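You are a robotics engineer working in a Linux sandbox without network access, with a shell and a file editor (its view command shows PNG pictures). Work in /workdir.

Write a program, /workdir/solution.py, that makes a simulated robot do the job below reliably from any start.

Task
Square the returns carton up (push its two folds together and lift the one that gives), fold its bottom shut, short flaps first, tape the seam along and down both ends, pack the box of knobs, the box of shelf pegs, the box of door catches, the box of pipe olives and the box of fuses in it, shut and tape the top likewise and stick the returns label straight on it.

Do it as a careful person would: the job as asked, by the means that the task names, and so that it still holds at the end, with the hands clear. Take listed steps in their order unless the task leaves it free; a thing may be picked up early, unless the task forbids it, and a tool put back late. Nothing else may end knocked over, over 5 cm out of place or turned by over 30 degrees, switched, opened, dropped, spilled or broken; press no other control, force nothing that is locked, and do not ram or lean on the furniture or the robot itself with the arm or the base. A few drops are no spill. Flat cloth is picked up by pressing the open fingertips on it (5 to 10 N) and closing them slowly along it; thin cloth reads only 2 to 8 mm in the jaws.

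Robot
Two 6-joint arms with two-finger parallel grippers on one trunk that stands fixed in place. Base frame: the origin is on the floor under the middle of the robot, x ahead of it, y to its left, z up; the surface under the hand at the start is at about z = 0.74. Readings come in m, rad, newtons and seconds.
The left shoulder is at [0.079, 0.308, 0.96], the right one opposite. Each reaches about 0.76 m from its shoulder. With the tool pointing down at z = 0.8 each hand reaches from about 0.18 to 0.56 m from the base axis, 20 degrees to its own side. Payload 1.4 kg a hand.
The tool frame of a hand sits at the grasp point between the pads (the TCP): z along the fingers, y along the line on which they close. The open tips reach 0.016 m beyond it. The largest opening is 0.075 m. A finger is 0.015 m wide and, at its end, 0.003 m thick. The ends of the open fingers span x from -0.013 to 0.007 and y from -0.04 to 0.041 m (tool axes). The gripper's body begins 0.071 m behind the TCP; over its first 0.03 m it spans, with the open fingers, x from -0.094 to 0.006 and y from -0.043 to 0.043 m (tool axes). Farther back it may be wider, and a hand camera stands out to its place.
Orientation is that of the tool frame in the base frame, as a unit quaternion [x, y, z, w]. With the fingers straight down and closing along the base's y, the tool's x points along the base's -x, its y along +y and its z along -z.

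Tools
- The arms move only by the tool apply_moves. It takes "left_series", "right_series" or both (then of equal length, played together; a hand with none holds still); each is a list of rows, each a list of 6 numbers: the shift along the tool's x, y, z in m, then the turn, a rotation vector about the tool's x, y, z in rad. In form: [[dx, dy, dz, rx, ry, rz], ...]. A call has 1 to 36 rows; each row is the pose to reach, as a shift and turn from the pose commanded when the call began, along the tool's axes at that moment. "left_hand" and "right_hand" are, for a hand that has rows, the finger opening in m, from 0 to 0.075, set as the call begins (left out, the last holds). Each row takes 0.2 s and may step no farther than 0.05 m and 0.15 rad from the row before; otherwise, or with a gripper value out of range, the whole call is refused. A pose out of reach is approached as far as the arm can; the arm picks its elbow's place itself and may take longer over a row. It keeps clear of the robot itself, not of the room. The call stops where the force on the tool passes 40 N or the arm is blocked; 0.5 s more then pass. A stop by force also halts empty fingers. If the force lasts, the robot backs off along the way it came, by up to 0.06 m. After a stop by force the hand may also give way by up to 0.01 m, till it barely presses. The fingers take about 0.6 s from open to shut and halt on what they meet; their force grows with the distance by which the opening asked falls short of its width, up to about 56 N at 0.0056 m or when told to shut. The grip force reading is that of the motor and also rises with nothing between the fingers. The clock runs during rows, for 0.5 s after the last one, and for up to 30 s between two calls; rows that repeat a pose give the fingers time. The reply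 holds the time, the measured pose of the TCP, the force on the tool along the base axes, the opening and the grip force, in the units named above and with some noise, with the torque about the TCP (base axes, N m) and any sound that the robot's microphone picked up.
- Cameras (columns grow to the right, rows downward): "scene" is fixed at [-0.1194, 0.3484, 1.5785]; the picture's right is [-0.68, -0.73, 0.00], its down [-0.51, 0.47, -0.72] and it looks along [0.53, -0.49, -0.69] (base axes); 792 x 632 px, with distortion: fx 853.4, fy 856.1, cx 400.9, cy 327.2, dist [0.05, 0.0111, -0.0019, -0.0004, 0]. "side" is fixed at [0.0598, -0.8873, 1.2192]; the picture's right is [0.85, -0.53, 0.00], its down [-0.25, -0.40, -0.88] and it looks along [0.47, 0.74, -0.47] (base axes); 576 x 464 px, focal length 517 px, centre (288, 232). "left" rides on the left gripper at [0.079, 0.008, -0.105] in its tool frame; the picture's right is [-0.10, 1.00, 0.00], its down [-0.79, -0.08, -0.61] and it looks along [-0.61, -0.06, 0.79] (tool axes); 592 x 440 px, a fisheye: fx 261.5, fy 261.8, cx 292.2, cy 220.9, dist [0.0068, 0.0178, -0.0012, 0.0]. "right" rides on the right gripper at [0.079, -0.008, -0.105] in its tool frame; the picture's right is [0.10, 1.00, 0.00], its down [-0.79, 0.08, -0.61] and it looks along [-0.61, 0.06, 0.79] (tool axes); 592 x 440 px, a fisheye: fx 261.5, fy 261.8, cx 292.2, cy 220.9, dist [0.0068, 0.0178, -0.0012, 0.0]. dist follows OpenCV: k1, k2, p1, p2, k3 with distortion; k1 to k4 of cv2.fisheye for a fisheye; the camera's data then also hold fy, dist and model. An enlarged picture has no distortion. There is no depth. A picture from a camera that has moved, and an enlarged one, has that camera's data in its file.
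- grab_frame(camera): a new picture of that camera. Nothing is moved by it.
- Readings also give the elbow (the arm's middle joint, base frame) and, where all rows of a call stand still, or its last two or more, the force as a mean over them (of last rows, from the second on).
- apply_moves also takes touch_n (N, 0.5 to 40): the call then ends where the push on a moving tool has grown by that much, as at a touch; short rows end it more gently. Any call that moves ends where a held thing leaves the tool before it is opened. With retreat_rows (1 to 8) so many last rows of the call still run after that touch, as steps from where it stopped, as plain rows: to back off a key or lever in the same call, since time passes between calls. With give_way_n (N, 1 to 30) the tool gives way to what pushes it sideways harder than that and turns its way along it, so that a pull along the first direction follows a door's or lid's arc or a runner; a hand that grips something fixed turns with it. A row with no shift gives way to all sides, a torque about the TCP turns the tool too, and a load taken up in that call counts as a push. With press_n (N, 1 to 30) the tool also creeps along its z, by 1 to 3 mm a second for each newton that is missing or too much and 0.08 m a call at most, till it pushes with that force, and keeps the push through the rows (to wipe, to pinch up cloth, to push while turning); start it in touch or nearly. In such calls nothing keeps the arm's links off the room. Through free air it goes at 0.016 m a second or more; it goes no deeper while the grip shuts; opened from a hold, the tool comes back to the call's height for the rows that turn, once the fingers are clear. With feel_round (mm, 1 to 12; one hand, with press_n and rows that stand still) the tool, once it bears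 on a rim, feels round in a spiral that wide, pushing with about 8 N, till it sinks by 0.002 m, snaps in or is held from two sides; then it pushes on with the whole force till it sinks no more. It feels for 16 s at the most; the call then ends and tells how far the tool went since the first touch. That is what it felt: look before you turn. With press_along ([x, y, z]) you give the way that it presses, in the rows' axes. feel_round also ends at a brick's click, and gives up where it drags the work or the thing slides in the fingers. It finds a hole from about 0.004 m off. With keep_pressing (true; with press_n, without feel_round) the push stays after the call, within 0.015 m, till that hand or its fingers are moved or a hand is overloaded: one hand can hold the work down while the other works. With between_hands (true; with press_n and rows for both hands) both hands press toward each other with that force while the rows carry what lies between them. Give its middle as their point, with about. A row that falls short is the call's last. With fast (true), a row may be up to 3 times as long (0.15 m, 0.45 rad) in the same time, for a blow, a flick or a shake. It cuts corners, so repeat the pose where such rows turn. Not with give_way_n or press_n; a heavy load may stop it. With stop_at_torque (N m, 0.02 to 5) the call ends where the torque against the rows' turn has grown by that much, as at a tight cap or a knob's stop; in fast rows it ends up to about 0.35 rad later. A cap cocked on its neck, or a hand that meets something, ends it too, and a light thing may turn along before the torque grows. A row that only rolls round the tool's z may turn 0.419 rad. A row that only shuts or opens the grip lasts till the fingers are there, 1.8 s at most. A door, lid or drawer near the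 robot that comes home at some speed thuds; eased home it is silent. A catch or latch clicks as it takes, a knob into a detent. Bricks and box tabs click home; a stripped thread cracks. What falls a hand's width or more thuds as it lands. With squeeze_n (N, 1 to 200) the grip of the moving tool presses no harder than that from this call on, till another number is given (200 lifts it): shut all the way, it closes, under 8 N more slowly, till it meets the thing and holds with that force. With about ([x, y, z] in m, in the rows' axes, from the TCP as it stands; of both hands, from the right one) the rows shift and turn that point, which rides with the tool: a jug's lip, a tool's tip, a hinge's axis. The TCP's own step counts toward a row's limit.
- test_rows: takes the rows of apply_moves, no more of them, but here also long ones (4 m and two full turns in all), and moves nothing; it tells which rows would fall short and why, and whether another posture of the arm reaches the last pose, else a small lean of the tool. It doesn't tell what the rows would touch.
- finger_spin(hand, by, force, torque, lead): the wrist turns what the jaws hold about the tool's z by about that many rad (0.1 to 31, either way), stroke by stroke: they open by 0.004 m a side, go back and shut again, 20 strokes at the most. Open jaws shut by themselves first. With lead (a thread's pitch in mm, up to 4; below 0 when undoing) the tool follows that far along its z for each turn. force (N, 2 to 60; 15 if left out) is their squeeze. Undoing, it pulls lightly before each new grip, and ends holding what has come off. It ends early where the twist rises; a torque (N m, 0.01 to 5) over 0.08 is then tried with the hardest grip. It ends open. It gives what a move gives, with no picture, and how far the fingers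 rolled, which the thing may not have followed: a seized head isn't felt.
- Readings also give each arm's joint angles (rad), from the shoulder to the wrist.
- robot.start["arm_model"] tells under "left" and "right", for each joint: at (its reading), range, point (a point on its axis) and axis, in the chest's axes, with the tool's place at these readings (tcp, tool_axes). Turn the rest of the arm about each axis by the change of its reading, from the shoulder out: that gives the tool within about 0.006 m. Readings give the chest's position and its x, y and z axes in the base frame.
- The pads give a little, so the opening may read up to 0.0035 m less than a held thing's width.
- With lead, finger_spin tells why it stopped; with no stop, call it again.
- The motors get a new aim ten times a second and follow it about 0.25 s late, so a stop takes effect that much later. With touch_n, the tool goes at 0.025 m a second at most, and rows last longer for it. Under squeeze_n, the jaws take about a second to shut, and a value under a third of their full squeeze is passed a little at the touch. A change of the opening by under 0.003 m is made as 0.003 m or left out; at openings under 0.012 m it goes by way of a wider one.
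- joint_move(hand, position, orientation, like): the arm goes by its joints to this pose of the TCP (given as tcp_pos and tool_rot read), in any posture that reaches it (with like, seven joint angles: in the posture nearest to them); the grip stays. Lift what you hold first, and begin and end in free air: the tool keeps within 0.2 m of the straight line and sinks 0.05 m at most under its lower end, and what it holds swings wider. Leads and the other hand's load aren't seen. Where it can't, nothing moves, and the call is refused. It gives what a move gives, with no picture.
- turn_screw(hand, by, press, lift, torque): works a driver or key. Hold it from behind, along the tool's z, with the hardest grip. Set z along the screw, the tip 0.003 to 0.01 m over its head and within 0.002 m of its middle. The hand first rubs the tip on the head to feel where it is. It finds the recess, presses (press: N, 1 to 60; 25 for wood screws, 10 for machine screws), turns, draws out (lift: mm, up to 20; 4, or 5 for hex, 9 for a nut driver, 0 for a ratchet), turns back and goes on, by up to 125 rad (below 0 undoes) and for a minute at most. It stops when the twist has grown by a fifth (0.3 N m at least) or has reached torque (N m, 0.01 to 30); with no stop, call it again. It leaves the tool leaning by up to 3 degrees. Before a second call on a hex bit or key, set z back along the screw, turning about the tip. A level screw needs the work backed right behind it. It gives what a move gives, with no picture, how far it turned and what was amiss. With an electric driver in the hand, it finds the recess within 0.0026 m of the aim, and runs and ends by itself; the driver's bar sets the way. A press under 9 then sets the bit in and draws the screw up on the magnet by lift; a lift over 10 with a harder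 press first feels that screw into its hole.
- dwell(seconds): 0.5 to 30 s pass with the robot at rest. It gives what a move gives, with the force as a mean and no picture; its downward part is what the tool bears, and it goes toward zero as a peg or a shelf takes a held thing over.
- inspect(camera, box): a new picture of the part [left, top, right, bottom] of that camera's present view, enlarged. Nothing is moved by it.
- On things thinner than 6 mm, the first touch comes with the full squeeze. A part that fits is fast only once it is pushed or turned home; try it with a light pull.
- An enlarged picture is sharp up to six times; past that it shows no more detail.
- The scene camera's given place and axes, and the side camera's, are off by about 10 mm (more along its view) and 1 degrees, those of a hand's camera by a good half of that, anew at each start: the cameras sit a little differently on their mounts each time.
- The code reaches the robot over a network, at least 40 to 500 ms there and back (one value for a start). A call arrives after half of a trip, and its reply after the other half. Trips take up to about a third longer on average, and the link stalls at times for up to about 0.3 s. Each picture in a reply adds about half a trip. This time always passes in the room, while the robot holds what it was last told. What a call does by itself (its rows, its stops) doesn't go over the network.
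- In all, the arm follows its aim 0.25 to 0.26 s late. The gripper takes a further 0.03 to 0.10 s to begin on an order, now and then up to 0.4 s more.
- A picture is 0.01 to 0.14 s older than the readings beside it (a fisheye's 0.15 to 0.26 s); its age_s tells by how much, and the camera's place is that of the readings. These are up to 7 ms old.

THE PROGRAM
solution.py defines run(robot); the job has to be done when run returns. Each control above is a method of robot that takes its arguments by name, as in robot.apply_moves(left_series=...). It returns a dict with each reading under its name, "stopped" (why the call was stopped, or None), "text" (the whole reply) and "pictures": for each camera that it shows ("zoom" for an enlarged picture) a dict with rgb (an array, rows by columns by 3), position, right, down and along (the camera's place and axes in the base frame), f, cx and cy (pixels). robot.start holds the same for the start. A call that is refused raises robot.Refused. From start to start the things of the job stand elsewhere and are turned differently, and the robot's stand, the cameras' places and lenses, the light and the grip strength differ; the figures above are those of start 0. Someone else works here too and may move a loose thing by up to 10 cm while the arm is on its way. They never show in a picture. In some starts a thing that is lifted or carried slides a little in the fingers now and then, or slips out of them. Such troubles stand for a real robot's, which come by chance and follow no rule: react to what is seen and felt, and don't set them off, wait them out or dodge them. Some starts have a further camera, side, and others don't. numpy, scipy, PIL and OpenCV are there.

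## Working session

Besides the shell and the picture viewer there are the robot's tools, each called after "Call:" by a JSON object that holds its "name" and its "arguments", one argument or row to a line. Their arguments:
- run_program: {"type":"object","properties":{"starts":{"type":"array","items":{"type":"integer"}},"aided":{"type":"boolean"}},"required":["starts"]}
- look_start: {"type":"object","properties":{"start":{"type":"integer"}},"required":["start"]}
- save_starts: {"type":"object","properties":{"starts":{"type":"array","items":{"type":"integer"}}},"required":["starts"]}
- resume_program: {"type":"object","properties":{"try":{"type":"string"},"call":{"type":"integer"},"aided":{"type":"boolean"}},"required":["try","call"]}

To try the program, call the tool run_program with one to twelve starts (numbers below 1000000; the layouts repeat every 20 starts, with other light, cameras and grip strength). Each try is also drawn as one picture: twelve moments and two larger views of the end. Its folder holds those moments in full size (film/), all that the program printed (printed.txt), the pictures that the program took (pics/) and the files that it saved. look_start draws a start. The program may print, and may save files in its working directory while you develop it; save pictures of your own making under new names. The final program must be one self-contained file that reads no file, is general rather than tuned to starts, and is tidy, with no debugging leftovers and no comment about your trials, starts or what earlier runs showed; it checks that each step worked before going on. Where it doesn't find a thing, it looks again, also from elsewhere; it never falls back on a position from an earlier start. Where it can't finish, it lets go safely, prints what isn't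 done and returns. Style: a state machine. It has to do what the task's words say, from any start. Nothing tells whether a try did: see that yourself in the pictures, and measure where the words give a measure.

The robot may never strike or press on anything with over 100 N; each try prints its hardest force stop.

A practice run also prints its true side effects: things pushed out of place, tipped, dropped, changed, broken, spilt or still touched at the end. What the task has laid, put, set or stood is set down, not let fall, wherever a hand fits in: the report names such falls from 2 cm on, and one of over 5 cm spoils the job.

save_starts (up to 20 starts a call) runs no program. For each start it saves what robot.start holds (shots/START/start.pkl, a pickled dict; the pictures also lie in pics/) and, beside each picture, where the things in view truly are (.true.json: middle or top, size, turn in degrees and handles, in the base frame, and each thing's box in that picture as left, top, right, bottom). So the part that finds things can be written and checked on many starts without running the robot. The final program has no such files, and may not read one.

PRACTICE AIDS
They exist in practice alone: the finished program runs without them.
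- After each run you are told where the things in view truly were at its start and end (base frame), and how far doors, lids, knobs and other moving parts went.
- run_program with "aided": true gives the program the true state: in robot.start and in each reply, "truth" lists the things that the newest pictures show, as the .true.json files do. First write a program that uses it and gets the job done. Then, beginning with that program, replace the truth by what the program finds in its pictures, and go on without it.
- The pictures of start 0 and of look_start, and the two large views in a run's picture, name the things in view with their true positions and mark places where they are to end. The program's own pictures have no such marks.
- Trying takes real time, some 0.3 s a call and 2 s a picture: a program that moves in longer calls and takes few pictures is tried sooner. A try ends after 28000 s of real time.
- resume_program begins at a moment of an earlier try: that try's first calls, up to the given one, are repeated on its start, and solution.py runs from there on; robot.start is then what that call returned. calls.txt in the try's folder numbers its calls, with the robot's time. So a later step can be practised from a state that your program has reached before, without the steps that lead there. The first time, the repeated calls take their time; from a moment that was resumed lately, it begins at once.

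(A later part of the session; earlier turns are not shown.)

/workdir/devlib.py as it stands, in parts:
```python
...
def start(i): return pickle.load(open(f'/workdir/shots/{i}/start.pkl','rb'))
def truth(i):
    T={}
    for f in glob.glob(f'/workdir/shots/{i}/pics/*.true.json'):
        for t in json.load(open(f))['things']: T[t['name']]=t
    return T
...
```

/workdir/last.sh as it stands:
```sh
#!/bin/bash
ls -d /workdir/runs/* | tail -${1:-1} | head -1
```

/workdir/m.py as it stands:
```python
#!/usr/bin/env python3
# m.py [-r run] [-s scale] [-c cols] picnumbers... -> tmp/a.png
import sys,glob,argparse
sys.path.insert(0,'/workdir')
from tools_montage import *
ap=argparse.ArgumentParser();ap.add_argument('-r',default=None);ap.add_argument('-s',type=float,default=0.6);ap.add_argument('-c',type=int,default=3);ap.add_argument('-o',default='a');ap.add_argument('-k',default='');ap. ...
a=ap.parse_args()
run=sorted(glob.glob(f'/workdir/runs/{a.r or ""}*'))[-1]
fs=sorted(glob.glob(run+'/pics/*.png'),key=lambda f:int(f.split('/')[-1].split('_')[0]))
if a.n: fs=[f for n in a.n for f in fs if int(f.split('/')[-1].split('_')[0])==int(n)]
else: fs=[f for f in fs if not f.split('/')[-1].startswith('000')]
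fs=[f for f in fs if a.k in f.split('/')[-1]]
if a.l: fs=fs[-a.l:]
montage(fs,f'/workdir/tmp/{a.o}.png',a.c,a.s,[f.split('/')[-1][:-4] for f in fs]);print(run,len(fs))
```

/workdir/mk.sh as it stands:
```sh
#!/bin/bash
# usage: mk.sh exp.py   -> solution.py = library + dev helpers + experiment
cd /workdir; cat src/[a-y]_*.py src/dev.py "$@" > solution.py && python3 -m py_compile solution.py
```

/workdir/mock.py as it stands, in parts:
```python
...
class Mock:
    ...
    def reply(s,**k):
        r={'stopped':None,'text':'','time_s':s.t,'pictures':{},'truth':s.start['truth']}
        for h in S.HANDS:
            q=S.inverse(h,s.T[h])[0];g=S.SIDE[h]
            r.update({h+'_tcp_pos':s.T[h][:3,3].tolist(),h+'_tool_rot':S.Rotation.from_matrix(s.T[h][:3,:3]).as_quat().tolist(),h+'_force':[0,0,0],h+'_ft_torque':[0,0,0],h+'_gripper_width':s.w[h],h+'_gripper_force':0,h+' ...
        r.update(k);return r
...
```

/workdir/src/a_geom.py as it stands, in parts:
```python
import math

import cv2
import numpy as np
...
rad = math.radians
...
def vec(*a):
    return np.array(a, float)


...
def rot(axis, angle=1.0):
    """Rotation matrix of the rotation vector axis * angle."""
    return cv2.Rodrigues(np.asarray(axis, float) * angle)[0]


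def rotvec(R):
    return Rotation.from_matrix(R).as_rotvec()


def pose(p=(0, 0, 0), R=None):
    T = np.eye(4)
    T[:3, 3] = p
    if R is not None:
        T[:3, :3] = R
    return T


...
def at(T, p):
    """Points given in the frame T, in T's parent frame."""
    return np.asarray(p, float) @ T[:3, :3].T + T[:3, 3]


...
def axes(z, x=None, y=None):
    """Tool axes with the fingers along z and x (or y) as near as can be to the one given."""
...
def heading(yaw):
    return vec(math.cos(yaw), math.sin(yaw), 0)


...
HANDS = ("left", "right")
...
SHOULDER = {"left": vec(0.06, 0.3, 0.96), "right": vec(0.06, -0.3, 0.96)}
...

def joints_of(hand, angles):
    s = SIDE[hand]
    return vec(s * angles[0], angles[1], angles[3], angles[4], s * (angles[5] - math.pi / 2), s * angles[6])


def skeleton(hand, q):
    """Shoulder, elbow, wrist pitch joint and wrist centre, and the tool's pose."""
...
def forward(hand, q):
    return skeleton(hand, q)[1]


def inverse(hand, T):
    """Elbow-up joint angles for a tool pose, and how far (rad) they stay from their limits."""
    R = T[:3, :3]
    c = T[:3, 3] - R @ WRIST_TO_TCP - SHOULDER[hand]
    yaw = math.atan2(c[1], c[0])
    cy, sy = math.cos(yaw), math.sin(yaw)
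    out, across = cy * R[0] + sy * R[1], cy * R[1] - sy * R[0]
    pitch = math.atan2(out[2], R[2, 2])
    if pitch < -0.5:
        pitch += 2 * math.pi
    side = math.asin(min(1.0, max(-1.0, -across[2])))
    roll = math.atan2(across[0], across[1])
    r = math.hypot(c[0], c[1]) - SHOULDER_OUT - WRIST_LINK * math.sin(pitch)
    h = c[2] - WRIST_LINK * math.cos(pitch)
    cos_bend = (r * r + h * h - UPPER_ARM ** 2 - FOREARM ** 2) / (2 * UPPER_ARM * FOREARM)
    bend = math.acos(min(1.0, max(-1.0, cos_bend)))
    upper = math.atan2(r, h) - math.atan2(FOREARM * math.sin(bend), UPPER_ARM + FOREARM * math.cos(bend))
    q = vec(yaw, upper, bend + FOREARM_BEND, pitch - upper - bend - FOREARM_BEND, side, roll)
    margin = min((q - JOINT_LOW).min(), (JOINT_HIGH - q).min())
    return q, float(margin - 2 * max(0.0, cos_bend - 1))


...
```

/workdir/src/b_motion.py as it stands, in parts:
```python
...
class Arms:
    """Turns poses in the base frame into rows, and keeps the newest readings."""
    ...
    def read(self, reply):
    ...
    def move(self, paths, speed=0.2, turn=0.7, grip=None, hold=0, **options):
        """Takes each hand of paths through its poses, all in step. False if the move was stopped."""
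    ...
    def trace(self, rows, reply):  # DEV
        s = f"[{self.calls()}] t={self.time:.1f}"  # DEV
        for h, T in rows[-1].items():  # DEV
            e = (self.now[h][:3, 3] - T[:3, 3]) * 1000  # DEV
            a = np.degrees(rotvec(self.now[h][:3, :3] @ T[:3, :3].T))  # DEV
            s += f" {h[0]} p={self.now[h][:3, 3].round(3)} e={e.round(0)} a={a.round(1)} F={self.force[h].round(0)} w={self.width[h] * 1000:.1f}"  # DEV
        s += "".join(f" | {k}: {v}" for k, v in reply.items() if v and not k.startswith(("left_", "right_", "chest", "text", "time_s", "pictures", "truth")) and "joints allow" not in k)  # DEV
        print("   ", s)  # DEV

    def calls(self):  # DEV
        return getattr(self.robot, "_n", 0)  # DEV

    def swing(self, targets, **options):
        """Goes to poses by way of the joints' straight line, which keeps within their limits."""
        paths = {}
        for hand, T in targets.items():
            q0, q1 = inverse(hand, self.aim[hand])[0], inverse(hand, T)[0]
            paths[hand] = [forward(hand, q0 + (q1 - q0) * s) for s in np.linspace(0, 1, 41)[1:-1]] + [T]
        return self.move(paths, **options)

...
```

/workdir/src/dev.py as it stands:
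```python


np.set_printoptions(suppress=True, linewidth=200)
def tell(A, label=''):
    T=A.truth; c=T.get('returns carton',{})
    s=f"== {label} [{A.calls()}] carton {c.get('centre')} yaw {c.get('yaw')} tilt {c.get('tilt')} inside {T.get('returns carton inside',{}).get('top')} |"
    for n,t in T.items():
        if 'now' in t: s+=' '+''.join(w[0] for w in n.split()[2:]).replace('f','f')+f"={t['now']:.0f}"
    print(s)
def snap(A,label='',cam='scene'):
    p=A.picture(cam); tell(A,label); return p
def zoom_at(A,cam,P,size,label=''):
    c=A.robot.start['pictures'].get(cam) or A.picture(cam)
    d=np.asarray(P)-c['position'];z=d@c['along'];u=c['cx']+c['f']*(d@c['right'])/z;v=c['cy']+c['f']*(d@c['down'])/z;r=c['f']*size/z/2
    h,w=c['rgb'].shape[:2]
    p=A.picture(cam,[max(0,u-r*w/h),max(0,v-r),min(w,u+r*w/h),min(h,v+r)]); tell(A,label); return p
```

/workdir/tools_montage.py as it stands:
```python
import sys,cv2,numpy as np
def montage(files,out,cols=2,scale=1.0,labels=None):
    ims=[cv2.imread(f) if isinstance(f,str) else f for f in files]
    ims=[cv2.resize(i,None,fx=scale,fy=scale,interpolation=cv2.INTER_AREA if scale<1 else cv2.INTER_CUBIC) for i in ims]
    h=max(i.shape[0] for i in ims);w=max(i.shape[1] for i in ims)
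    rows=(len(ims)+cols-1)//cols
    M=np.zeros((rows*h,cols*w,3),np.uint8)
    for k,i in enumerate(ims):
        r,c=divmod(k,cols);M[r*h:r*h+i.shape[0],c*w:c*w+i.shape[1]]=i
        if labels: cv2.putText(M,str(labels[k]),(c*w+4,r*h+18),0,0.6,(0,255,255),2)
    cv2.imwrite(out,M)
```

Call:
{"name": "run_program", "arguments": {
  "starts": [5],
  "aided": true
}}

```text
start 5: the program ran to its end; ended at 44 s after 27 calls; force stops 0; side effects: rt carton is still touched; rt carton right is still touched; picture: runs/005_start5/film.png
truly, at the start (base frame, m): returns carton middle [0.425, -0.195, 0.742], turned -90.0 degrees; box of knobs middle [0.269, 0.078, 0.758], turned -95.0 degrees; returns carton inside top [0.38, -0.195, 0.828], turned -90.0 degrees; box of shelf pegs middle [0.381, 0.075, 0.755], turned -163.0 degrees; box of door catches middle [0.388, 0.18, 0.757], turned 10.0 degrees; box of pipe olives middle [0.635, -0.014, 0.756], turned 130.0 degrees; box of fuses middle [0.55, -0.007, 0.754], turned 2.0 degrees; returns label middle [0.53, 0.105, 0.815], turned -90.0 degrees; returns carton left bottom flap middle [0.335, -0.16, 0.749], turned to 0.0 degrees (shut 90.0, open 0.0); returns carton front bottom flap middle [0.331, -0.195, 0.742], turned to 0.0 degrees (shut 90.0, open 0.0); returns carton left wall middle [0.425, -0.16, 0.749], turned to 2.0 degrees (shut 90.0, open 0.0); returns carton back bottom flap middle [0.331, -0.365, 0.752], turned to 0.0 degrees (shut 90.0, open 0.0); returns carton right bottom flap middle [0.335, -0.4, 0.745], turned to -0.0 degrees (shut 90.0, open 0.0); returns carton back wall middle [0.425, -0.365, 0.752], turned to 178.0 degrees (shut 90.0, open 0.0); returns carton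 left top flap middle [0.515, -0.16, 0.749], turned to 0.0 degrees (shut 90.0, open 0.0); returns carton front top flap middle [0.519, -0.195, 0.742], turned to 0.0 degrees (shut 90.0, open 0.0)
truly, at the end (base frame, m): returns carton middle [0.425, -0.171, 0.782], turned -89.0 degrees; box of knobs middle [0.269, 0.078, 0.758], turned -95.0 degrees; returns carton inside top [0.381, -0.143, 0.864], turned -89.0 degrees; box of shelf pegs middle [0.381, 0.075, 0.755], turned -163.0 degrees; box of door catches middle [0.388, 0.18, 0.757], turned 10.0 degrees; box of pipe olives middle [0.635, -0.014, 0.756], turned 130.0 degrees; box of fuses middle [0.549, 0.001, 0.754], turned 2.0 degrees; returns label middle [0.53, 0.105, 0.815], turned -90.0 degrees; returns carton left wall middle [0.424, -0.136, 0.777], turned to 2.1 degrees (shut 90.0, open 0.0); returns carton right wall middle [0.428, -0.364, 0.852], turned to 2.1 degrees (shut 90.0, open 0.0); returns carton left top flap middle [0.514, -0.135, 0.776], turned to 0.0 degrees (shut 90.0, open 0.0); returns carton left bottom flap middle [0.335, -0.137, 0.778], turned to 0.0 degrees (shut 90.0, open 0.0); returns carton right top flap middle [0.518, -0.363, 0.851], turned to -0.0 degrees (shut 90.0, open 0.0); returns carton back wall middle [0.427, -0.328, 0.847], turned to 177.9 degrees (shut 90.0, open 0.0); returns carton right bottom flap middle [0.338, -0.365, 0.853], turned to -0.0 degrees (shut 90.0, open 0.0); returns carton front top flap middle [0.519, -0.17, 0.781], turned to 0.0 degrees (shut 90.0, open 0.0)
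truly, parts that move: returns carton left bottom flap turns from 90 (shut) to 0 (open) degrees: 0 at the start, 0 to 0 on the way, 0 at the end; returns carton front bottom flap turns from 90 (shut) to 0 (open) degrees: 0 at the start, 0 to 0 on the way, 0 at the end; returns carton left wall turns from 90 (shut) to 0 (open) degrees: 2 at the start, 2 to 2.1 on the way, 2.1 at the end; returns carton back bottom flap turns from 90 (shut) to 0 (open) degrees: 0 at the start, 0 to 0 on the way, 0 at the end; returns carton right bottom flap turns from 90 (shut) to 0 (open) degrees: -0 at the start, -0 to -0 on the way, -0 at the end; returns carton back wall turns from 90 (shut) to 0 (open) degrees: 178 at the start, 177.9 to 178 on the way, 177.9 at the end; returns carton left top flap turns from 90 (shut) to 0 (open) degrees: 0 at the start, 0 to 0 on the way, 0 at the end; returns carton front top flap turns from 90 (shut) to 0 (open) degrees: 0 at the start, 0 to 0 on the way, 0 at the end
ded pose now lies on the row's line, as far along as the tool got
table at 0.009134462987437253 0.00600143856555313
==  [12] carton [0.425, -0.195, 0.742] yaw -90.0 tilt 0 inside [0.38, -0.195, 0.828] | rw=2 lw=2 rtf=-0 bw=178 rbf=-0 lbf=0 ltf=0
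    [13] t=19.5 l p=[ 0.422 -0.06   0.763] e=[1. 2. 4.] a=[-0.3 -0.6 -0.2] F=[-1.  2.  1.] w=0.0 r p=[ 0.421 -0.495  0.757] e=[  1. -12.  -3.] a=[-1.6 -1.  -0.3] F=[-1. -2.  0.] w=0.0
== pushed [14] carton [0.425, -0.187, 0.742] yaw -90.0 tilt 0 inside [0.38, -0.187, 0.829] | rw=2 lw=2 rtf=-0 bw=178 lbf=0 rbf=-0 ltf=0
    [15] t=21.2 r p=[ 0.422 -0.492  0.78 ] e=[  2. -11.  -8.] a=[-1.6 -1.  -0.2] F=[ 1. -4. -1.] w=0.0
== arc 10 [16] carton [0.425, -0.185, 0.748] yaw -90.0 tilt 3 inside [0.38, -0.18, 0.835] | rw=2 lw=2 rtf=-0 bw=178 lbf=0 rbf=-0 ltf=0
    [17] t=23.5 r p=[ 0.426 -0.483  0.834] e=[  6. -21.  -7.] a=[-3.3 -2.2 -0.5] F=[ 1. -4. -1.] w=0.0
== arc 30 [18] carton [0.426, -0.183, 0.764] yaw -90.0 tilt 11 inside [0.381, -0.167, 0.849] | lw=2 rw=2 lbf=0 rtf=-0 bw=178 ltf=0 rbf=-0
    [19] t=26.4 r p=[ 0.439 -0.457  0.899] e=[ 19. -54.   0.] a=[-10.3  -6.3  -2. ] F=[  0. -12.   2.] w=0.0
== arc 60 [20] carton [0.43, -0.176, 0.783] yaw -88.0 tilt 20 inside [0.383, -0.149, 0.864] | lw=2 rw=2 lbf=0 ltf=0 bw=178 rtf=-0 rbf=-0 fbf=0
    [21] t=29.2 r p=[ 0.48  -0.424  0.948] e=[  60. -101.   27.] a=[-20.5 -17.1  -6.4] F=[  2. -17.   9.] w=0.0
== arc 90 [22] carton [0.443, -0.169, 0.797] yaw -81.0 tilt 27 inside [0.393, -0.137, 0.874] | lw=2 rw=2 ltf=0 rbf=-0 lbf=0 bw=178 rtf=-0 ftf=0
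    [23] t=32.1 r p=[ 0.533 -0.398  0.984] e=[ 114. -129.   73.] a=[-26.3 -31.  -11.9] F=[ 1. -2.  1.] w=0.0 | stopped: stopped in row 6 (right hand): the arm was blocked (hand on something outside); the commanded pose is now the measured one | stops so far: 1 | stopped in row 6 (right hand): the arm was blocked (hand on something outside); the commanded pose is now the measured one
== arc 110 [24] carton [0.459, -0.161, 0.804] yaw -72.0 tilt 31 inside [0.401, -0.134, 0.878] | lw=2 rw=2 rbf=-0 ltf=0 bw=178 lbf=0 rtf=-0 bbf=0
    [25] t=39.8 r p=[ 0.428 -0.454  0.897] e=[  8. -55.  -5.] a=[-13.6  -4.5  -0.9] F=[ -0. -10.   4.] w=0.0 | stops so far: 1
== released [26] carton [0.425, -0.171, 0.782] yaw -89.0 tilt 19 inside [0.381, -0.143, 0.864] | lw=2 rw=2 ltf=0 lbf=0 rtf=-0 bw=178 rbf=-0 ftf=0
== later [28] carton [0.425, -0.171, 0.782] yaw -89.0 tilt 19 inside [0.381, -0.143, 0.864] | lw=2 rw=2 ltf=0 lbf=0 rtf=-0 bw=178 rbf=-0 ftf=0
```

```bash
cd /workdir; head -22 $(./last.sh)/printed.txt | cut -c1-200; ./m.py -s 0.8 -c 4
```

```text
    [2] t=2.3 r p=[ 0.362 -0.4    0.887] e=[2. 0. 7.] a=[-0.3 -0.6  0. ] F=[-1.  1.  1.] w=74.9
==  [3] carton [0.425, -0.195, 0.742] yaw -90.0 tilt 0 inside [0.38, -0.195, 0.828] | bbf=0 rbf=-0 bw=178 rw=2 rtf=-0 btf=0 fbf=0
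[[-0.9573, 0.289, 0.0113, 0.3616], [0.2889, 0.9573, -0.0057, -0.3998], [-0.0125, -0.0022, -0.9999, 0.8869], [0.0, 0.0, 0.0, 1.0]]
    [4] t=5.8 r p=[ 0.359 -0.4    0.878] e=[-1. -0. -2.] a=[ 0.1  0.5 -0.8] F=[ 2. -0. -1.] w=74.9
==  [5] carton [0.425, -0.195, 0.742] yaw -90.0 tilt 0 inside [0.38, -0.195, 0.828] | bbf=0 rbf=-0 bw=178 rw=2 rtf=-0 btf=0 fbf=0
[[-0.3033, -0.9528, -0.0084, 0.3589], [-0.9529, 0.3033, 0.0013, -0.4004], [0.0013, 0.0084, -1.0, 0.8782], [0.0, 0.0, 0.0, 1.0]]
    [6] t=7.8 r p=[ 0.359 -0.4    0.878] e=[-1. -0. -2.] a=[ 0.1  0.6 -0.4] F=[ 1. -0. -0.] w=0.0
==  [7] carton [0.425, -0.195, 0.742] yaw -90.0 tilt 0 inside [0.38, -0.195, 0.828] | bbf=0 rbf=-0 bw=178 rw=2 rtf=-0 btf=0 fbf=0
[[-0.2965, -0.955, -0.0112, 0.3591], [-0.955, 0.2965, 0.0017, -0.4001], [0.0017, 0.0112, -0.9999, 0.878], [0.0, 0.0, 0.0, 1.0]]
    [8] t=11.8 l p=[ 0.422 -0.047  0.877] e=[0. 2. 6.] a=[ 0.3 -1.   0.3] F=[-0. -0.  0.] w=0.0 r p=[ 0.419 -0.507  0.875] e=[-1.  2.  2.] a=[-0.7 -0.4  0.7] F=[-1.  1. -0.] w=0.0
    [9] t=13.2 l p=[ 0.424 -0.05   0.778] e=[ 3. -1.  7.] a=[ 0.1 -1.   0.2] F=[-1. -0.  2.] w=0.0 r p=[ 0.422 -0.511  0.776] e=[ 2. -3.  4.] a=[-1.2 -0.7  0.7] F=[-1. -0.  2.] w=0.0
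    [10] t=15.1 l p=[ 0.423 -0.05   0.76 ] e=[ 1. -1. 29.] a=[-0.4 -0.6 -0.1] F=[-0. -1.  1.] w=0.0 | stopped: stopped in row 1 (left hand): the force on the tool changed by as much as was asked; the 
    [11] t=17.2 r p=[ 0.424 -0.512  0.758] e=[ 5. -3. 26.] a=[-1.4 -1.2  0.7] F=[0. 0. 0.] w=0.0 | stopped: stopped in row 1 (right hand): the force on the tool changed by as much as was asked; the co
table at 0.009134462987437253 0.00600143856555313
==  [12] carton [0.425, -0.195, 0.742] yaw -90.0 tilt 0 inside [0.38, -0.195, 0.828] | rw=2 lw=2 rtf=-0 bw=178 rbf=-0 lbf=0 ltf=0
    [13] t=19.5 l p=[ 0.422 -0.06   0.763] e=[1. 2. 4.] a=[-0.3 -0.6 -0.2] F=[-1.  2.  1.] w=0.0 r p=[ 0.421 -0.495  0.757] e=[  1. -12.  -3.] a=[-1.6 -1.  -0.3] F=[-1. -2.  0.] w=0.0
== pushed [14] carton [0.425, -0.187, 0.742] yaw -90.0 tilt 0 inside [0.38, -0.187, 0.829] | rw=2 lw=2 rtf=-0 bw=178 lbf=0 rbf=-0 ltf=0
    [15] t=21.2 r p=[ 0.422 -0.492  0.78 ] e=[  2. -11.  -8.] a=[-1.6 -1.  -0.2] F=[ 1. -4. -1.] w=0.0
== arc 10 [16] carton [0.425, -0.185, 0.748] yaw -90.0 tilt 3 inside [0.38, -0.18, 0.835] | rw=2 lw=2 rtf=-0 bw=178 lbf=0 rbf=-0 ltf=0
    [17] t=23.5 r p=[ 0.426 -0.483  0.834] e=[  6. -21.  -7.] a=[-3.3 -2.2 -0.5] F=[ 1. -4. -1.] w=0.0
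== arc 30 [18] carton [0.426, -0.183, 0.764] yaw -90.0 tilt 11 inside [0.381, -0.167, 0.849] | lw=2 rw=2 lbf=0 rtf=-0 bw=178 ltf=0 rbf=-0
    [19] t=26.4 r p=[ 0.439 -0.457  0.899] e=[ 19. -54.   0.] a=[-10.3  -6.3  -2. ] F=[  0. -12.   2.] w=0.0
/workdir/runs/005_start5 12
```

View /workdir/tmp/a.png

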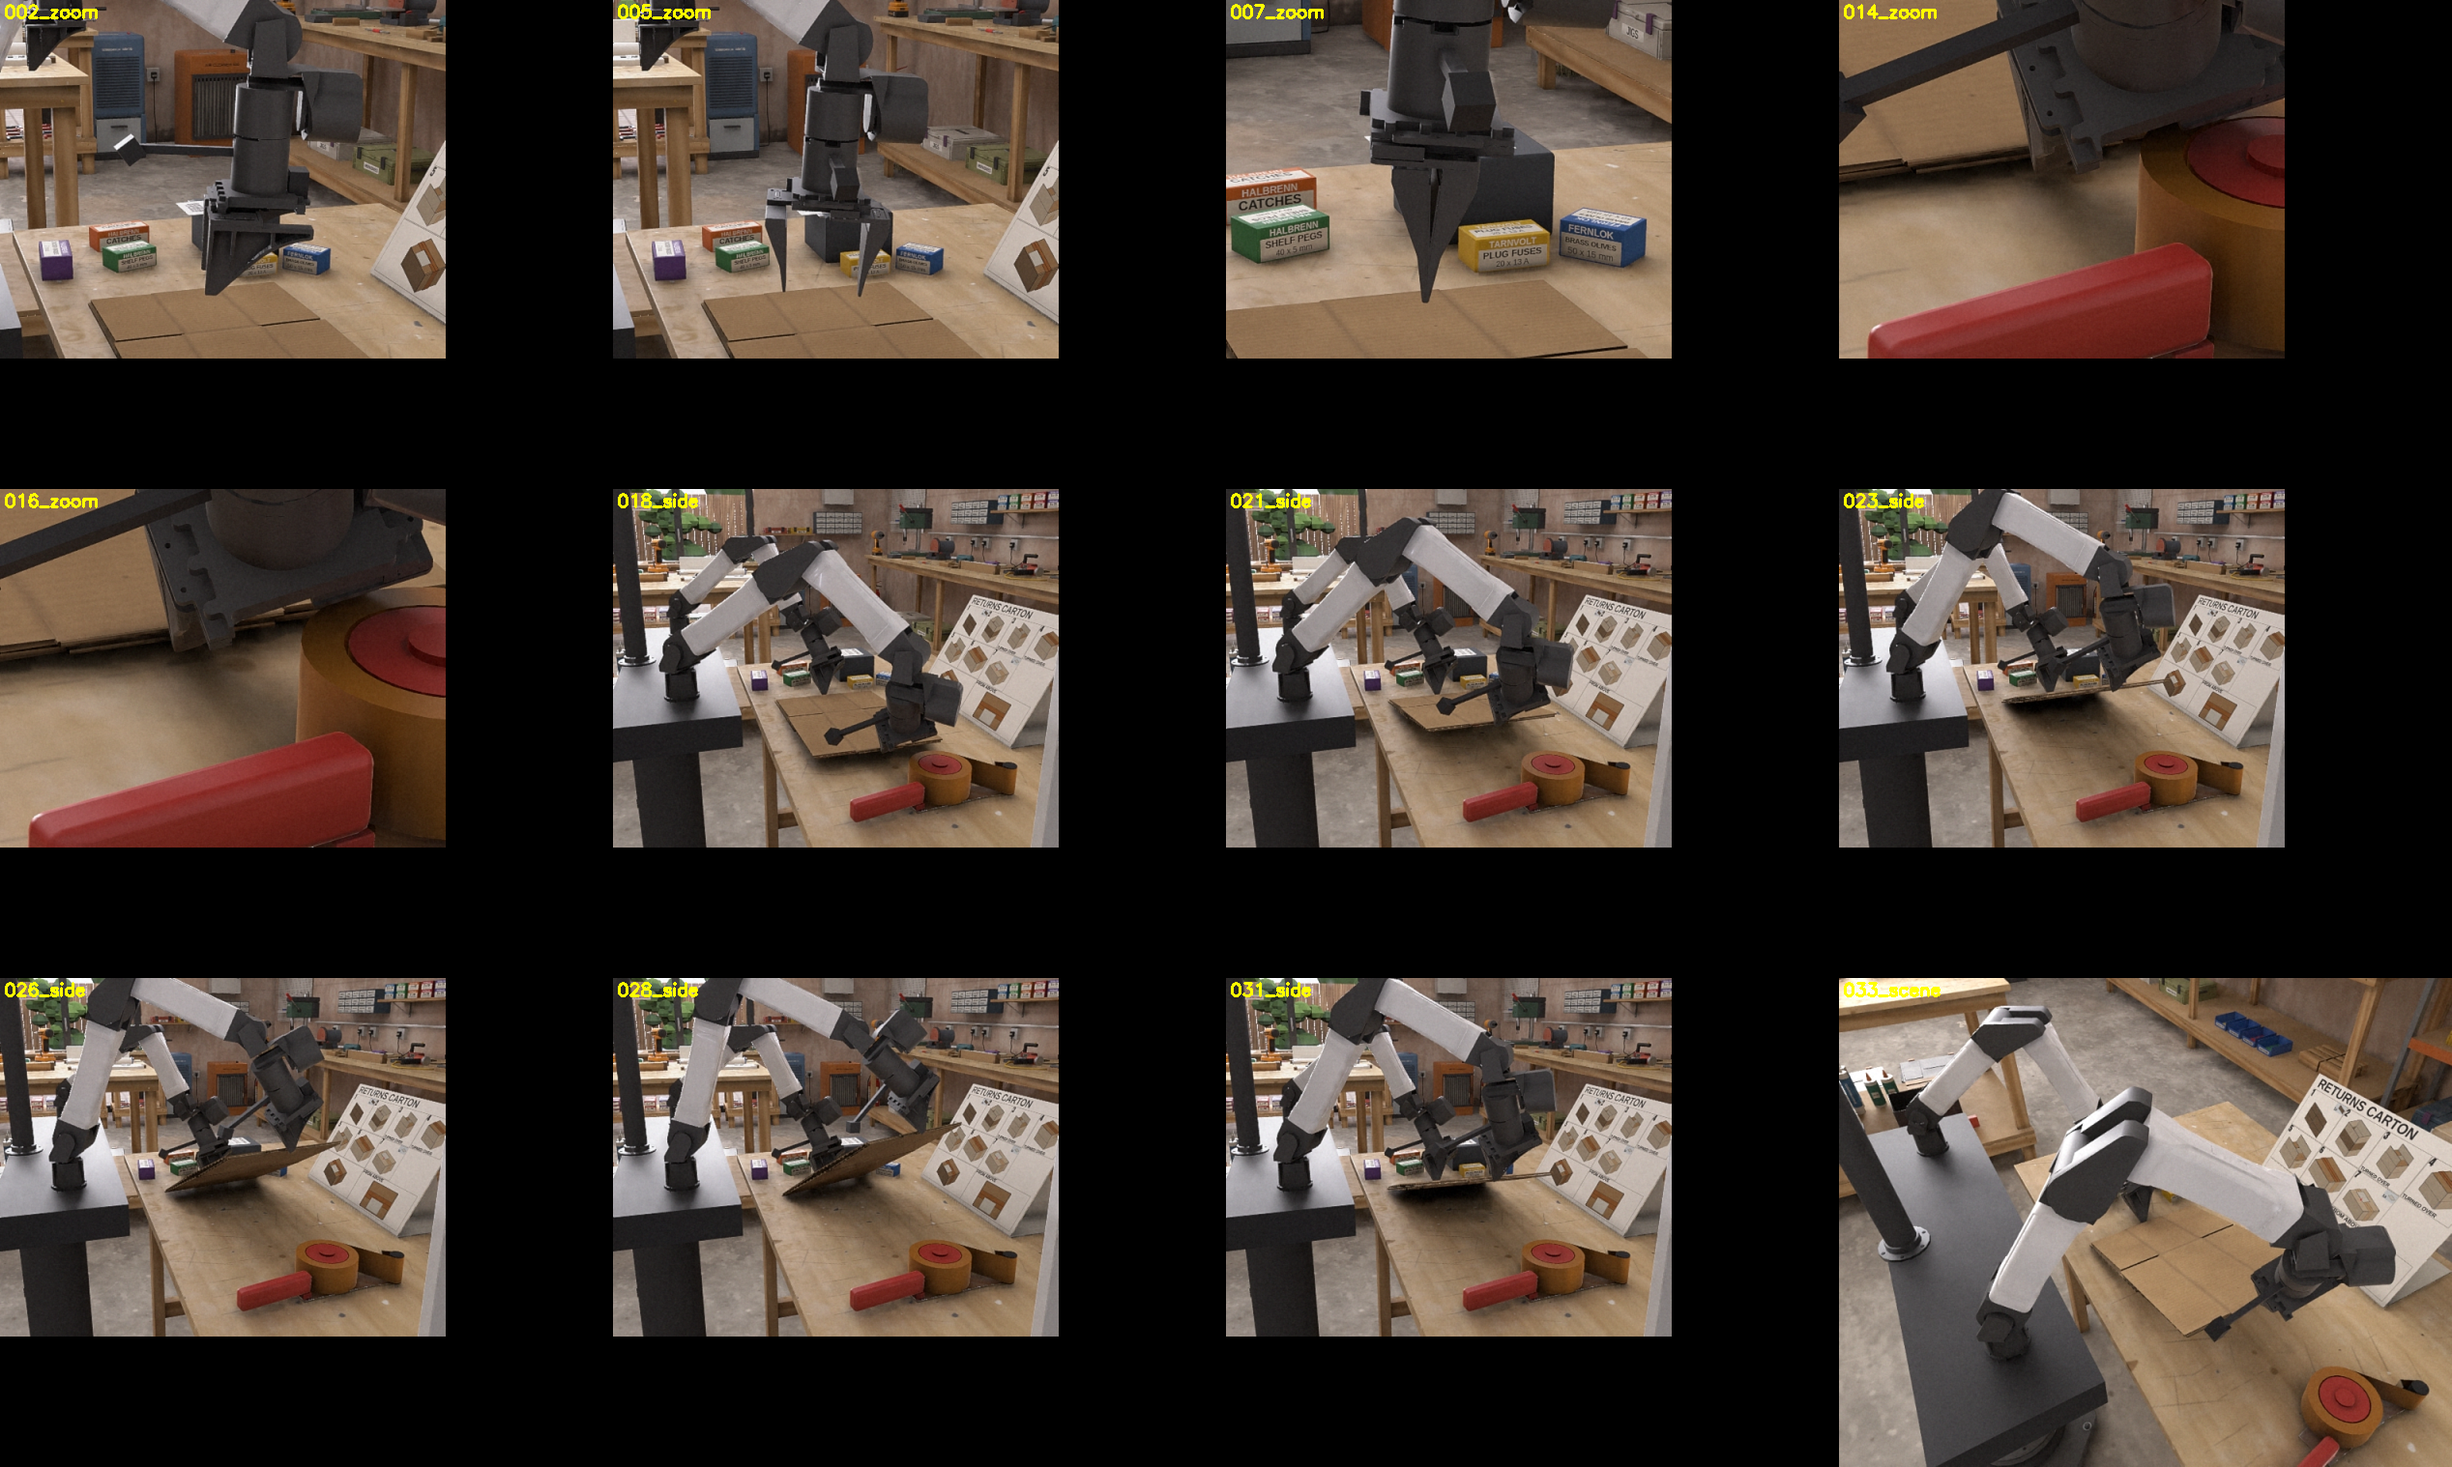

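```bash
cd /workdir; python3 - <<'E'
import re
s=open('src/b_motion.py').read()
s=s.replace('''        print("   ", s)  # DEV
''','''        s = re.sub(r"stopped in row (\\d+) \\((\\w+) hand\\): (.{25})[^|]*", r"row \\1 \\3", s)  # DEV
        print("   ", s[:330])  # DEV
        with open("log.pkl", "ab") as f:  # DEV
            pickle.dump(dict(n=self.calls(), rows=rows, aim=dict(self.aim), reply={k: v for k, v in reply.items() if k != "pictures"}), f)  # DEV
''').replace('''"time_s", "pictures", "truth"))''','''"time_s", "pictures", "truth", "stops so", "stopped in"))''')
s=s.replace('''    def swing(self''','''    def loaded(self, hand, T, push, point=(0, 0, 0)):
        """The pose to command so that the soft joints hold the tool at T while it pushes on the room."""
        q = inverse(hand, T)[0]
        return forward(hand, q + jacobian(hand, q, point)[:3].T @ push / STIFFNESS)

    def swing(self''')
open('src/b_motion.py','w').write(s)
s=open('src/a_geom.py').read()
s=s.replace("import math\n","import math\nimport pickle, re  # DEV\n",1)
s=s.replace('''def inverse(hand''','''def jacobian(hand, q, point=(0, 0, 0)):
    """Shift (rows 0-2) and turn (rows 3-5) of a point of the tool for each joint."""
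    (shoulder, elbow, wrist, centre), T = skeleton(hand, q)
    across = heading(q[0] + math.pi / 2)
    turns = np.array([Z, across, across, across, T[:3, :3] @ rot(Z, -q[5])[:, 0], T[:3, 2]])
    arms = at(T, point) - np.array([SHOULDER[hand], shoulder, elbow, wrist, centre, centre])
    return np.vstack([np.cross(turns, arms).T, turns.T])


def inverse(hand''')
s=s.replace('''

def joints_of''','''STIFFNESS = vec(80, 80, 80, 10, 10, 10)


def joints_of''',1)
open('src/a_geom.py','w').write(s)
E
cat > exp/e2.py <<'E'
def run(robot):
    A=Arms(robot)
    T={t['name']:t for t in robot.start['truth']}
    c=T['returns carton']; u=heading(rad(c['yaw'])); v=np.cross(Z,u); o=vec(*c['centre'][:2],0.74)
    TIP=vec(0,0,0.016)
    def tip(p,R): return pose(p-R@TIP,R)
    k=rad(12)
    Rr=axes(-u*math.sin(k)+v*0.2-Z*math.cos(k),x=-v)
    Rl=axes(u*math.sin(k)+v*0.3-Z*math.cos(k),x=-v)
    pl=o-0.135*u; pr=o+0.305*u
    A.swing({'left':tip(pl+0.12*Z,Rl),'right':tip(pr+0.12*Z,Rr)},grip={'left':0,'right':0})
    A.move({'left':tip(pl+0.02*Z,Rl),'right':tip(pr+0.02*Z,Rr)})
    A.move({'left':tip(pl-0.02*Z,Rl)},touch_n=4)
    A.move({'right':tip(pr-0.02*Z,Rr)},touch_n=4)
    zl=at(A.now['left'],TIP)[2]-0.74; zr=at(A.now['right'],TIP)[2]-0.74
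    if robot.__class__.__name__=='Mock': zl=zr=0
    print('table at',zl,zr)
    L=tip(o-0.123*u+Z*(zl-0.001),Rl); R=tip(o+0.293*u+Z*(zr+0.001),Rr)
    for F in [2,5,10,15,20,25]:
        A.move({'left':A.loaded('left',L,u*F-Z*1,TIP),'right':A.loaded('right',R,-u*F,TIP)},speed=0.05,turn=0.2,hold=2)
        print(F,[ (at(A.now[h],TIP)-o).round(4) for h in HANDS],[np.degrees(rotvec(A.now[h][:3,:3]@G[:3,:3].T)).round(1) for h,G in zip(HANDS,(L,R))])
        zoom_at(A,'scene',pr,0.3,f'F {F}')
        if A.truth.get('returns carton right wall',{}).get('now',0)>6 or A.truth.get('returns carton back wall',{}).get('now',180)<174: break
    snap(A,'end','side')
E
./mk.sh exp/e2.py; python3 mock.py 5 | grep -e '!!' -e sim -e Error
```

```text
sim time 18.6 calls 17
```

Call:
{"name": "run_program", "arguments": {
  "starts": [5],
  "aided": true
}}

```text
start 5: the program ran to its end; ended at 28 s after 17 calls; force stops 0; side effects: rt carton is still touched; rt carton right is still touched; rt carton left is still touched; picture: runs/006_start5/film.png
truly, at the start (base frame, m): returns carton middle [0.425, -0.195, 0.742], turned -90.0 degrees; box of knobs middle [0.269, 0.078, 0.758], turned -95.0 degrees; returns carton inside top [0.38, -0.195, 0.828], turned -90.0 degrees; box of shelf pegs middle [0.381, 0.075, 0.755], turned -163.0 degrees; box of door catches middle [0.388, 0.18, 0.757], turned 10.0 degrees; box of pipe olives middle [0.635, -0.014, 0.756], turned 130.0 degrees; box of fuses middle [0.55, -0.007, 0.754], turned 2.0 degrees; returns label middle [0.53, 0.105, 0.815], turned -90.0 degrees; returns carton left bottom flap middle [0.335, -0.16, 0.749], turned to 0.0 degrees (shut 90.0, open 0.0); returns carton front bottom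 flap middle [0.331, -0.195, 0.742], turned to 0.0 degrees (shut 90.0, open 0.0); returns carton left wall middle [0.425, -0.16, 0.749], turned to 2.0 degrees (shut 90.0, open 0.0); returns carton back bottom flap middle [0.331, -0.365, 0.752], turned to 0.0 degrees (shut 90.0, open 0.0); returns carton right bottom flap middle [0.335, -0.4, 0.745], turned to -0.0 degrees (shut 90.0, open 0.0); returns carton back wall middle [0.425, -0.365, 0.752], turned to 178.0 degrees (shut 90.0, open 0.0); returns carton left top flap middle [0.515, -0.16, 0.749], turned to 0.0 degrees (shut 90.0, open 0.0); returns carton front top flap middle [0.519, -0.195, 0.742], turned to 0.0 degrees (shut 90.0, open 0.0)
truly, at the end (base frame, m): returns carton middle [0.425, -0.184, 0.742], turned -92.0 degrees; box of knobs middle [0.269, 0.078, 0.758], turned -95.0 degrees; returns carton inside top [0.38, -0.183, 0.829], turned -92.0 degrees; box of shelf pegs middle [0.381, 0.075, 0.755], turned -163.0 degrees; box of door catches middle [0.388, 0.18, 0.757], turned 10.0 degrees; box of pipe olives middle [0.635, -0.014, 0.756], turned 130.0 degrees; box of fuses middle [0.55, -0.007, 0.754], turned 2.0 degrees; returns label middle [0.53, 0.105, 0.815], turned -90.0 degrees; returns carton left wall middle [0.426, -0.149, 0.749], turned to 2.0 degrees (shut 90.0, open 0.0); returns carton right wall middle [0.418, -0.389, 0.745], turned to 2.0 degrees (shut 90.0, open 0.0); returns carton left bottom flap middle [0.336, -0.147, 0.749], turned to 0.0 degrees (shut 90.0, open 0.0); returns carton right top flap middle [0.508, -0.392, 0.745], turned to -0.0 degrees (shut 90.0, open 0.0); returns carton back wall middle [0.419, -0.354, 0.752], turned to 178.0 degrees (shut 90.0, open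 0.0); returns carton right bottom flap middle [0.328, -0.387, 0.745], turned to -0.0 degrees (shut 90.0, open 0.0); returns carton left top flap middle [0.516, -0.152, 0.749], turned to -0.1 degrees (shut 90.0, open 0.0); red tape gun middle [0.449, -0.616, 0.769], turned 10.0 degrees
truly, parts that move: returns carton left bottom flap turns from 90 (shut) to 0 (open) degrees: 0 at the start, 0 to 0 on the way, 0 at the end; returns carton front bottom flap turns from 90 (shut) to 0 (open) degrees: 0 at the start, 0 to 0 on the way, 0 at the end; returns carton left wall turns from 90 (shut) to 0 (open) degrees: 2 at the start, 2 to 2 on the way, 2 at the end; returns carton back bottom flap turns from 90 (shut) to 0 (open) degrees: 0 at the start, 0 to 0 on the way, 0 at the end; returns carton right bottom flap turns from 90 (shut) to 0 (open) degrees: -0 at the start, -0 to -0 on the way, -0 at the end; returns carton back wall turns from 90 (shut) to 0 (open) degrees: 178 at the start, 178 to 178 on the way, 178 at the end; returns carton left top flap turns from 90 (shut) to 0 (open) degrees: 0 at the start, -0.1 to 0 on the way, -0.1 at the end; returns carton front top flap turns from 90 (shut) to 0 (open) degrees: 0 at the start, 0 to 0 on the way, 0 at the end
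0.42  -0.075  0.765] e=[-1. 26. -8.] a=[5.  1.1 0.9] F=[-2.  6.  1.] w=0.0 r p=[ 0.423 -0.493  0.759] e=[  9. -33.  -1.] a=[-6.4 -2.9 -0.3] F=[ 0. -6. -1.] w=0.0
5 [array([-0.0005,  0.1164,  0.0105]), array([ 0.0011, -0.295 ,  0.0038])] [array([-1.5, -0.3, -0.7]), array([ 0.2, -0.6, -0. ])]
== F 5 [9] carton [0.425, -0.192, 0.742] yaw -90.0 tilt 0 inside [0.381, -0.191, 0.828] | lw=2 rw=2 lbf=0 bw=178 rtf=-0 rbf=-0 ltf=0
    [10] t=16.0 l p=[ 0.42  -0.077  0.766] e=[ -2.  59. -27.] a=[12.   2.9  2.9] F=[-3. 12.  1.] w=0.0 r p=[ 0.422 -0.491  0.759] e=[ 18. -62.  -5.] a=[-12.5  -5.2  -0.1] F=[  2. -11.  -0.] w=0.0
10 [array([-0.0008,  0.1145,  0.0112]), array([ 0.0005, -0.2928,  0.0036])] [array([-1.7, -0.2, -0.7]), array([ 0.6, -0.4,  0.1])]
== F 10 [11] carton [0.425, -0.191, 0.742] yaw -90.0 tilt 0 inside [0.38, -0.191, 0.829] | lw=2 rw=2 lbf=0 bw=178 rtf=-0 rbf=-0 ltf=0
    [12] t=18.5 l p=[ 0.419 -0.078  0.767] e=[  0.  90. -50.] a=[18.9  4.3  5.4] F=[-2. 16.  1.] w=0.0 r p=[ 0.422 -0.489  0.758] e=[ 27. -88. -11.] a=[-18.6  -7.9   0.3] F=[ -0. -14.  -0.] w=0.0
15 [array([-0.001 ,  0.1129,  0.0119]), array([-0.0002, -0.2906,  0.003 ])] [array([-1.9, -0.3, -0.6]), array([ 0.8, -0.2, -0. ])]
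== F 15 [13] carton [0.425, -0.191, 0.742] yaw -90.0 tilt 0 inside [0.38, -0.191, 0.828] | lw=2 rw=2 lbf=0 bw=178 rtf=-0 rbf=-0 ltf=0
    [14] t=21.5 l p=[ 0.413 -0.073  0.764] e=[ -0. 126. -79.] a=[28.4  5.8  7.4] F=[-1. 20.  1.] w=0.0 r p=[ 0.424 -0.495  0.759] e=[  38. -121.  -19.] a=[-27.1 -11.    2. ] F=[  1. -20.   0.] w=0.0 | stopped: row 7 the arm was blocked (hand
20 [array([-0.0076,  0.1189,  0.0085]), array([ 0.0018, -0.2967,  0.0035])] [array([ 0.5,  0.3, -1.5]), array([-1.5, -0.2,  0.6])]
== F 20 [15] carton [0.425, -0.191, 0.742] yaw -90.0 tilt 0 inside [0.38, -0.191, 0.829] | rw=2 lw=2 lbf=0 bw=178 rtf=-0 rbf=-0 ltf=0
    [16] t=27.3 l p=[ 0.41  -0.068  0.762] e=[   6.  158. -109.] a=[35.3  7.1 11.4] F=[-5. 29.  2.] w=0.0 r p=[ 0.421 -0.489  0.761] e=[  44. -141.  -28.] a=[-32.2 -13.2   3.8] F=[  0. -25.  -0.] w=0.0 | stopped: row 21 the arm was blocked (hand
25 [array([-0.01  ,  0.1241,  0.0069]), array([-0.0011, -0.2908,  0.0055])] [array([ 0.6,  0.2, -0.8]), array([-0.7,  1.1,  0.9])]
== F 25 [17] carton [0.424, -0.185, 0.742] yaw -92.0 tilt 0 inside [0.38, -0.183, 0.829] | lw=2 rw=2 lbf=0 rtf=-0 bw=178 rbf=-0 ltf=-0
== end [18] carton [0.425, -0.184, 0.742] yaw -92.0 tilt 0 inside [0.38, -0.183, 0.829] | lw=2 rw=2 lbf=0 rtf=-0 bw=178 rbf=-0 ltf=-0
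```

```bash
cd /workdir; head -12 $(./last.sh)/printed.txt | cut -c1-200; ./m.py -s 0.5 -c 4
```

```text
    [2] t=3.7 l p=[ 0.417 -0.052  0.877] e=[-4.  5.  2.] a=[ 0.4  0.7 -0.6] F=[-3.  2. -1.] w=0.0 r p=[ 0.419 -0.5    0.877] e=[-3.  3.  2.] a=[-0.4  0.8  0.2] F=[-3.  3. -1.] w=0.0
    [3] t=5.0 l p=[ 0.424 -0.06   0.783] e=[ 3. -3.  8.] a=[-0.6 -0.4 -0.5] F=[-1. -1.  2.] w=0.0 r p=[ 0.425 -0.506  0.784] e=[ 3. -3.  8.] a=[-1.1 -0.4  0.1] F=[-0.  0.  1.] w=0.0
    [4] t=7.2 l p=[ 0.423 -0.061  0.762] e=[ 3. -4. 27.] a=[-0.7 -0.4 -0.5] F=[-1. -0.  1.] w=0.0 | stopped: row 1 the force on the tool cha
    [5] t=9.6 r p=[ 0.428 -0.508  0.759] e=[ 6. -5. 24.] a=[-1.4 -0.8  0. ] F=[-0.  0.  1.] w=0.0 | stopped: row 1 the force on the tool cha
table at 0.006978559651401484 0.004023864480974915
    [6] t=11.6 l p=[ 0.421 -0.074  0.764] e=[1. 6. 2.] a=[ 0.7 -0.2 -0.1] F=[-2.  3.  0.] w=0.0 r p=[ 0.423 -0.495  0.759] e=[  5. -17.  -1.] a=[-2.6 -1.6 -0.3] F=[ 2. -4.  0.] w=0.0
2 [array([0.0003, 0.1172, 0.0096]), array([ 0.0014, -0.297 ,  0.0041])] [array([-1.5, -0.4, -0.7]), array([ 0. , -0.7, -0.2])]
== F 2 [7] carton [0.425, -0.193, 0.742] yaw -90.0 tilt 0 inside [0.381, -0.192, 0.828] | lw=2 rw=2 lbf=0 bw=178 rtf=-0 rbf=-0 ltf=0
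    [8] t=13.7 l p=[ 0.42  -0.075  0.765] e=[-1. 26. -8.] a=[5.  1.1 0.9] F=[-2.  6.  1.] w=0.0 r p=[ 0.423 -0.493  0.759] e=[  9. -33.  -1.] a=[-6.4 -2.9 -0.3] F=[ 0. -6. -1.] w=0.0
5 [array([-0.0005,  0.1164,  0.0105]), array([ 0.0011, -0.295 ,  0.0038])] [array([-1.5, -0.3, -0.7]), array([ 0.2, -0.6, -0. ])]
== F 5 [9] carton [0.425, -0.192, 0.742] yaw -90.0 tilt 0 inside [0.381, -0.191, 0.828] | lw=2 rw=2 lbf=0 bw=178 rtf=-0 rbf=-0 ltf=0
    [10] t=16.0 l p=[ 0.42  -0.077  0.766] e=[ -2.  59. -27.] a=[12.   2.9  2.9] F=[-3. 12.  1.] w=0.0 r p=[ 0.422 -0.491  0.759] e=[ 18. -62.  -5.] a=[-12.5  -5.2  -0.1] F=[  2. -11.  -0.] w=0.0
/workdir/runs/006_start5 7
```

View /workdir/tmp/a.png

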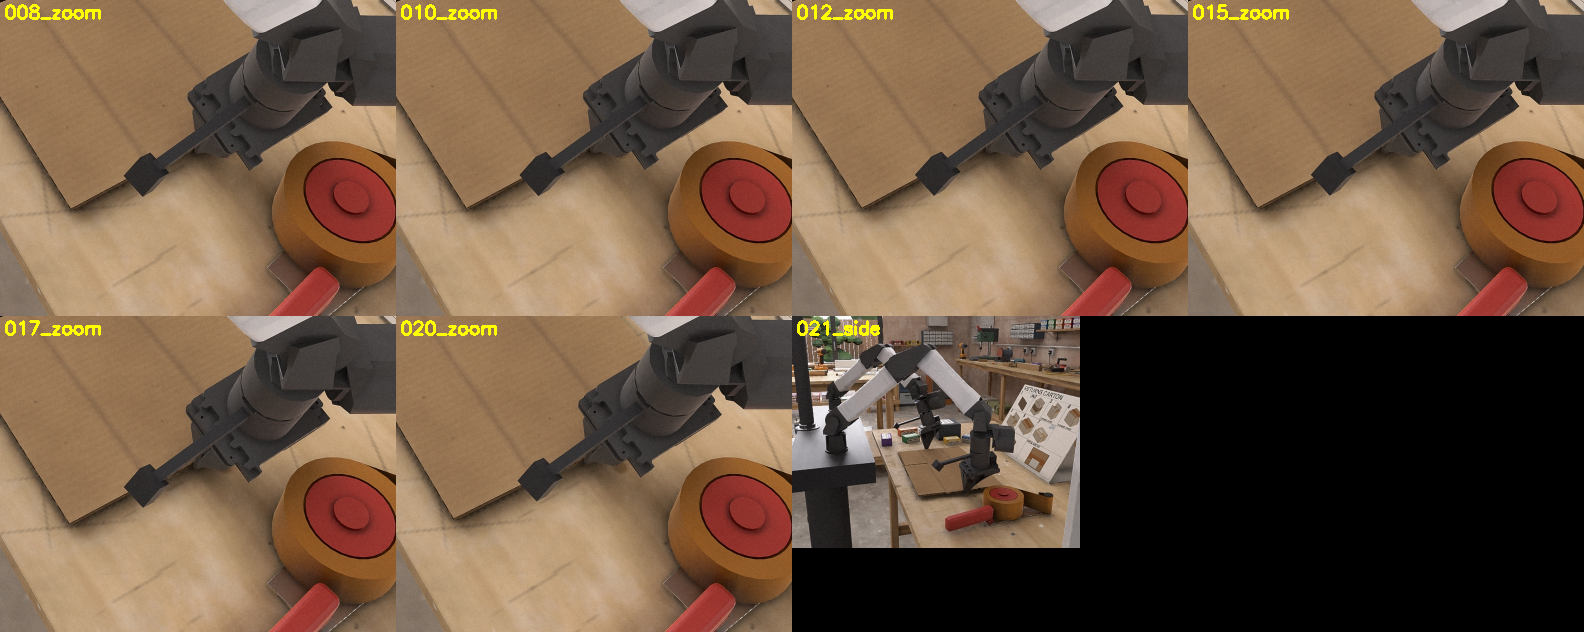

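```bash
cd /workdir; cat > exp/e3.py <<'E'
def run(robot):
    A=Arms(robot)
    T={t['name']:t for t in robot.start['truth']}
    c=T['returns carton']; u=heading(rad(c['yaw'])); v=np.cross(Z,u); o=vec(*c['centre'][:2],0.74)
    TIP=vec(0,0,0.016)
    def tip(p,R): return pose(p-R@TIP,R)
    k=rad(-2)
    Rr=axes(-u*math.sin(k)+v*0.1-Z*math.cos(k),x=-v)
    k=rad(30)
    Rl=axes(u*math.sin(k)+v*0.2-Z*math.cos(k),x=-v)
    pl=o-0.135*u; pr=o+0.305*u
    A.swing({'left':tip(pl+0.12*Z,Rl),'right':tip(pr+0.12*Z,Rr)},grip={'left':0,'right':0})
    A.move({'left':tip(pl+0.02*Z,Rl),'right':tip(pr+0.02*Z,Rr)})
    zl,zr=0.007,0.004
    A.move({'left':A.loaded('left',tip(pl+zl*Z,Rl),-3*Z,TIP),'right':tip(pr-0.005*Z,Rr)},speed=0.05)
    def go(F,h):
        L=tip(o-0.120*u+Z*zl,Rl); R=tip(o+0.293*u+Z*(zr+h),Rr)
        A.move({'left':A.loaded('left',L,u*F-Z*3,TIP),'right':A.loaded('right',R,-u*F,TIP)},speed=0.05,turn=0.2,hold=2)
        print(F,h,[ (at(A.now[h],TIP)-o).round(4) for h in HANDS])
        zoom_at(A,'right' if 0 else 'scene',o+0.1*u,0.5,f'F {F} h {h}')
        return A.truth.get('returns carton right wall',{}).get('now',0)>10 or A.truth.get('returns carton back wall',{}).get('now',180)<170
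    for F,h in [(3,0),(10,0),(10,0.02),(15,0.02),(15,0.04),(18,0.04)]:
        if go(F,h): break
    snap(A,'end','side');snap(A,'end','left');snap(A,'end','right')
E
./mk.sh exp/e3.py; python3 mock.py 5 | grep -e '!!' -e sim -e Error
```

```text
sim time 17.299999999999997 calls 18
```

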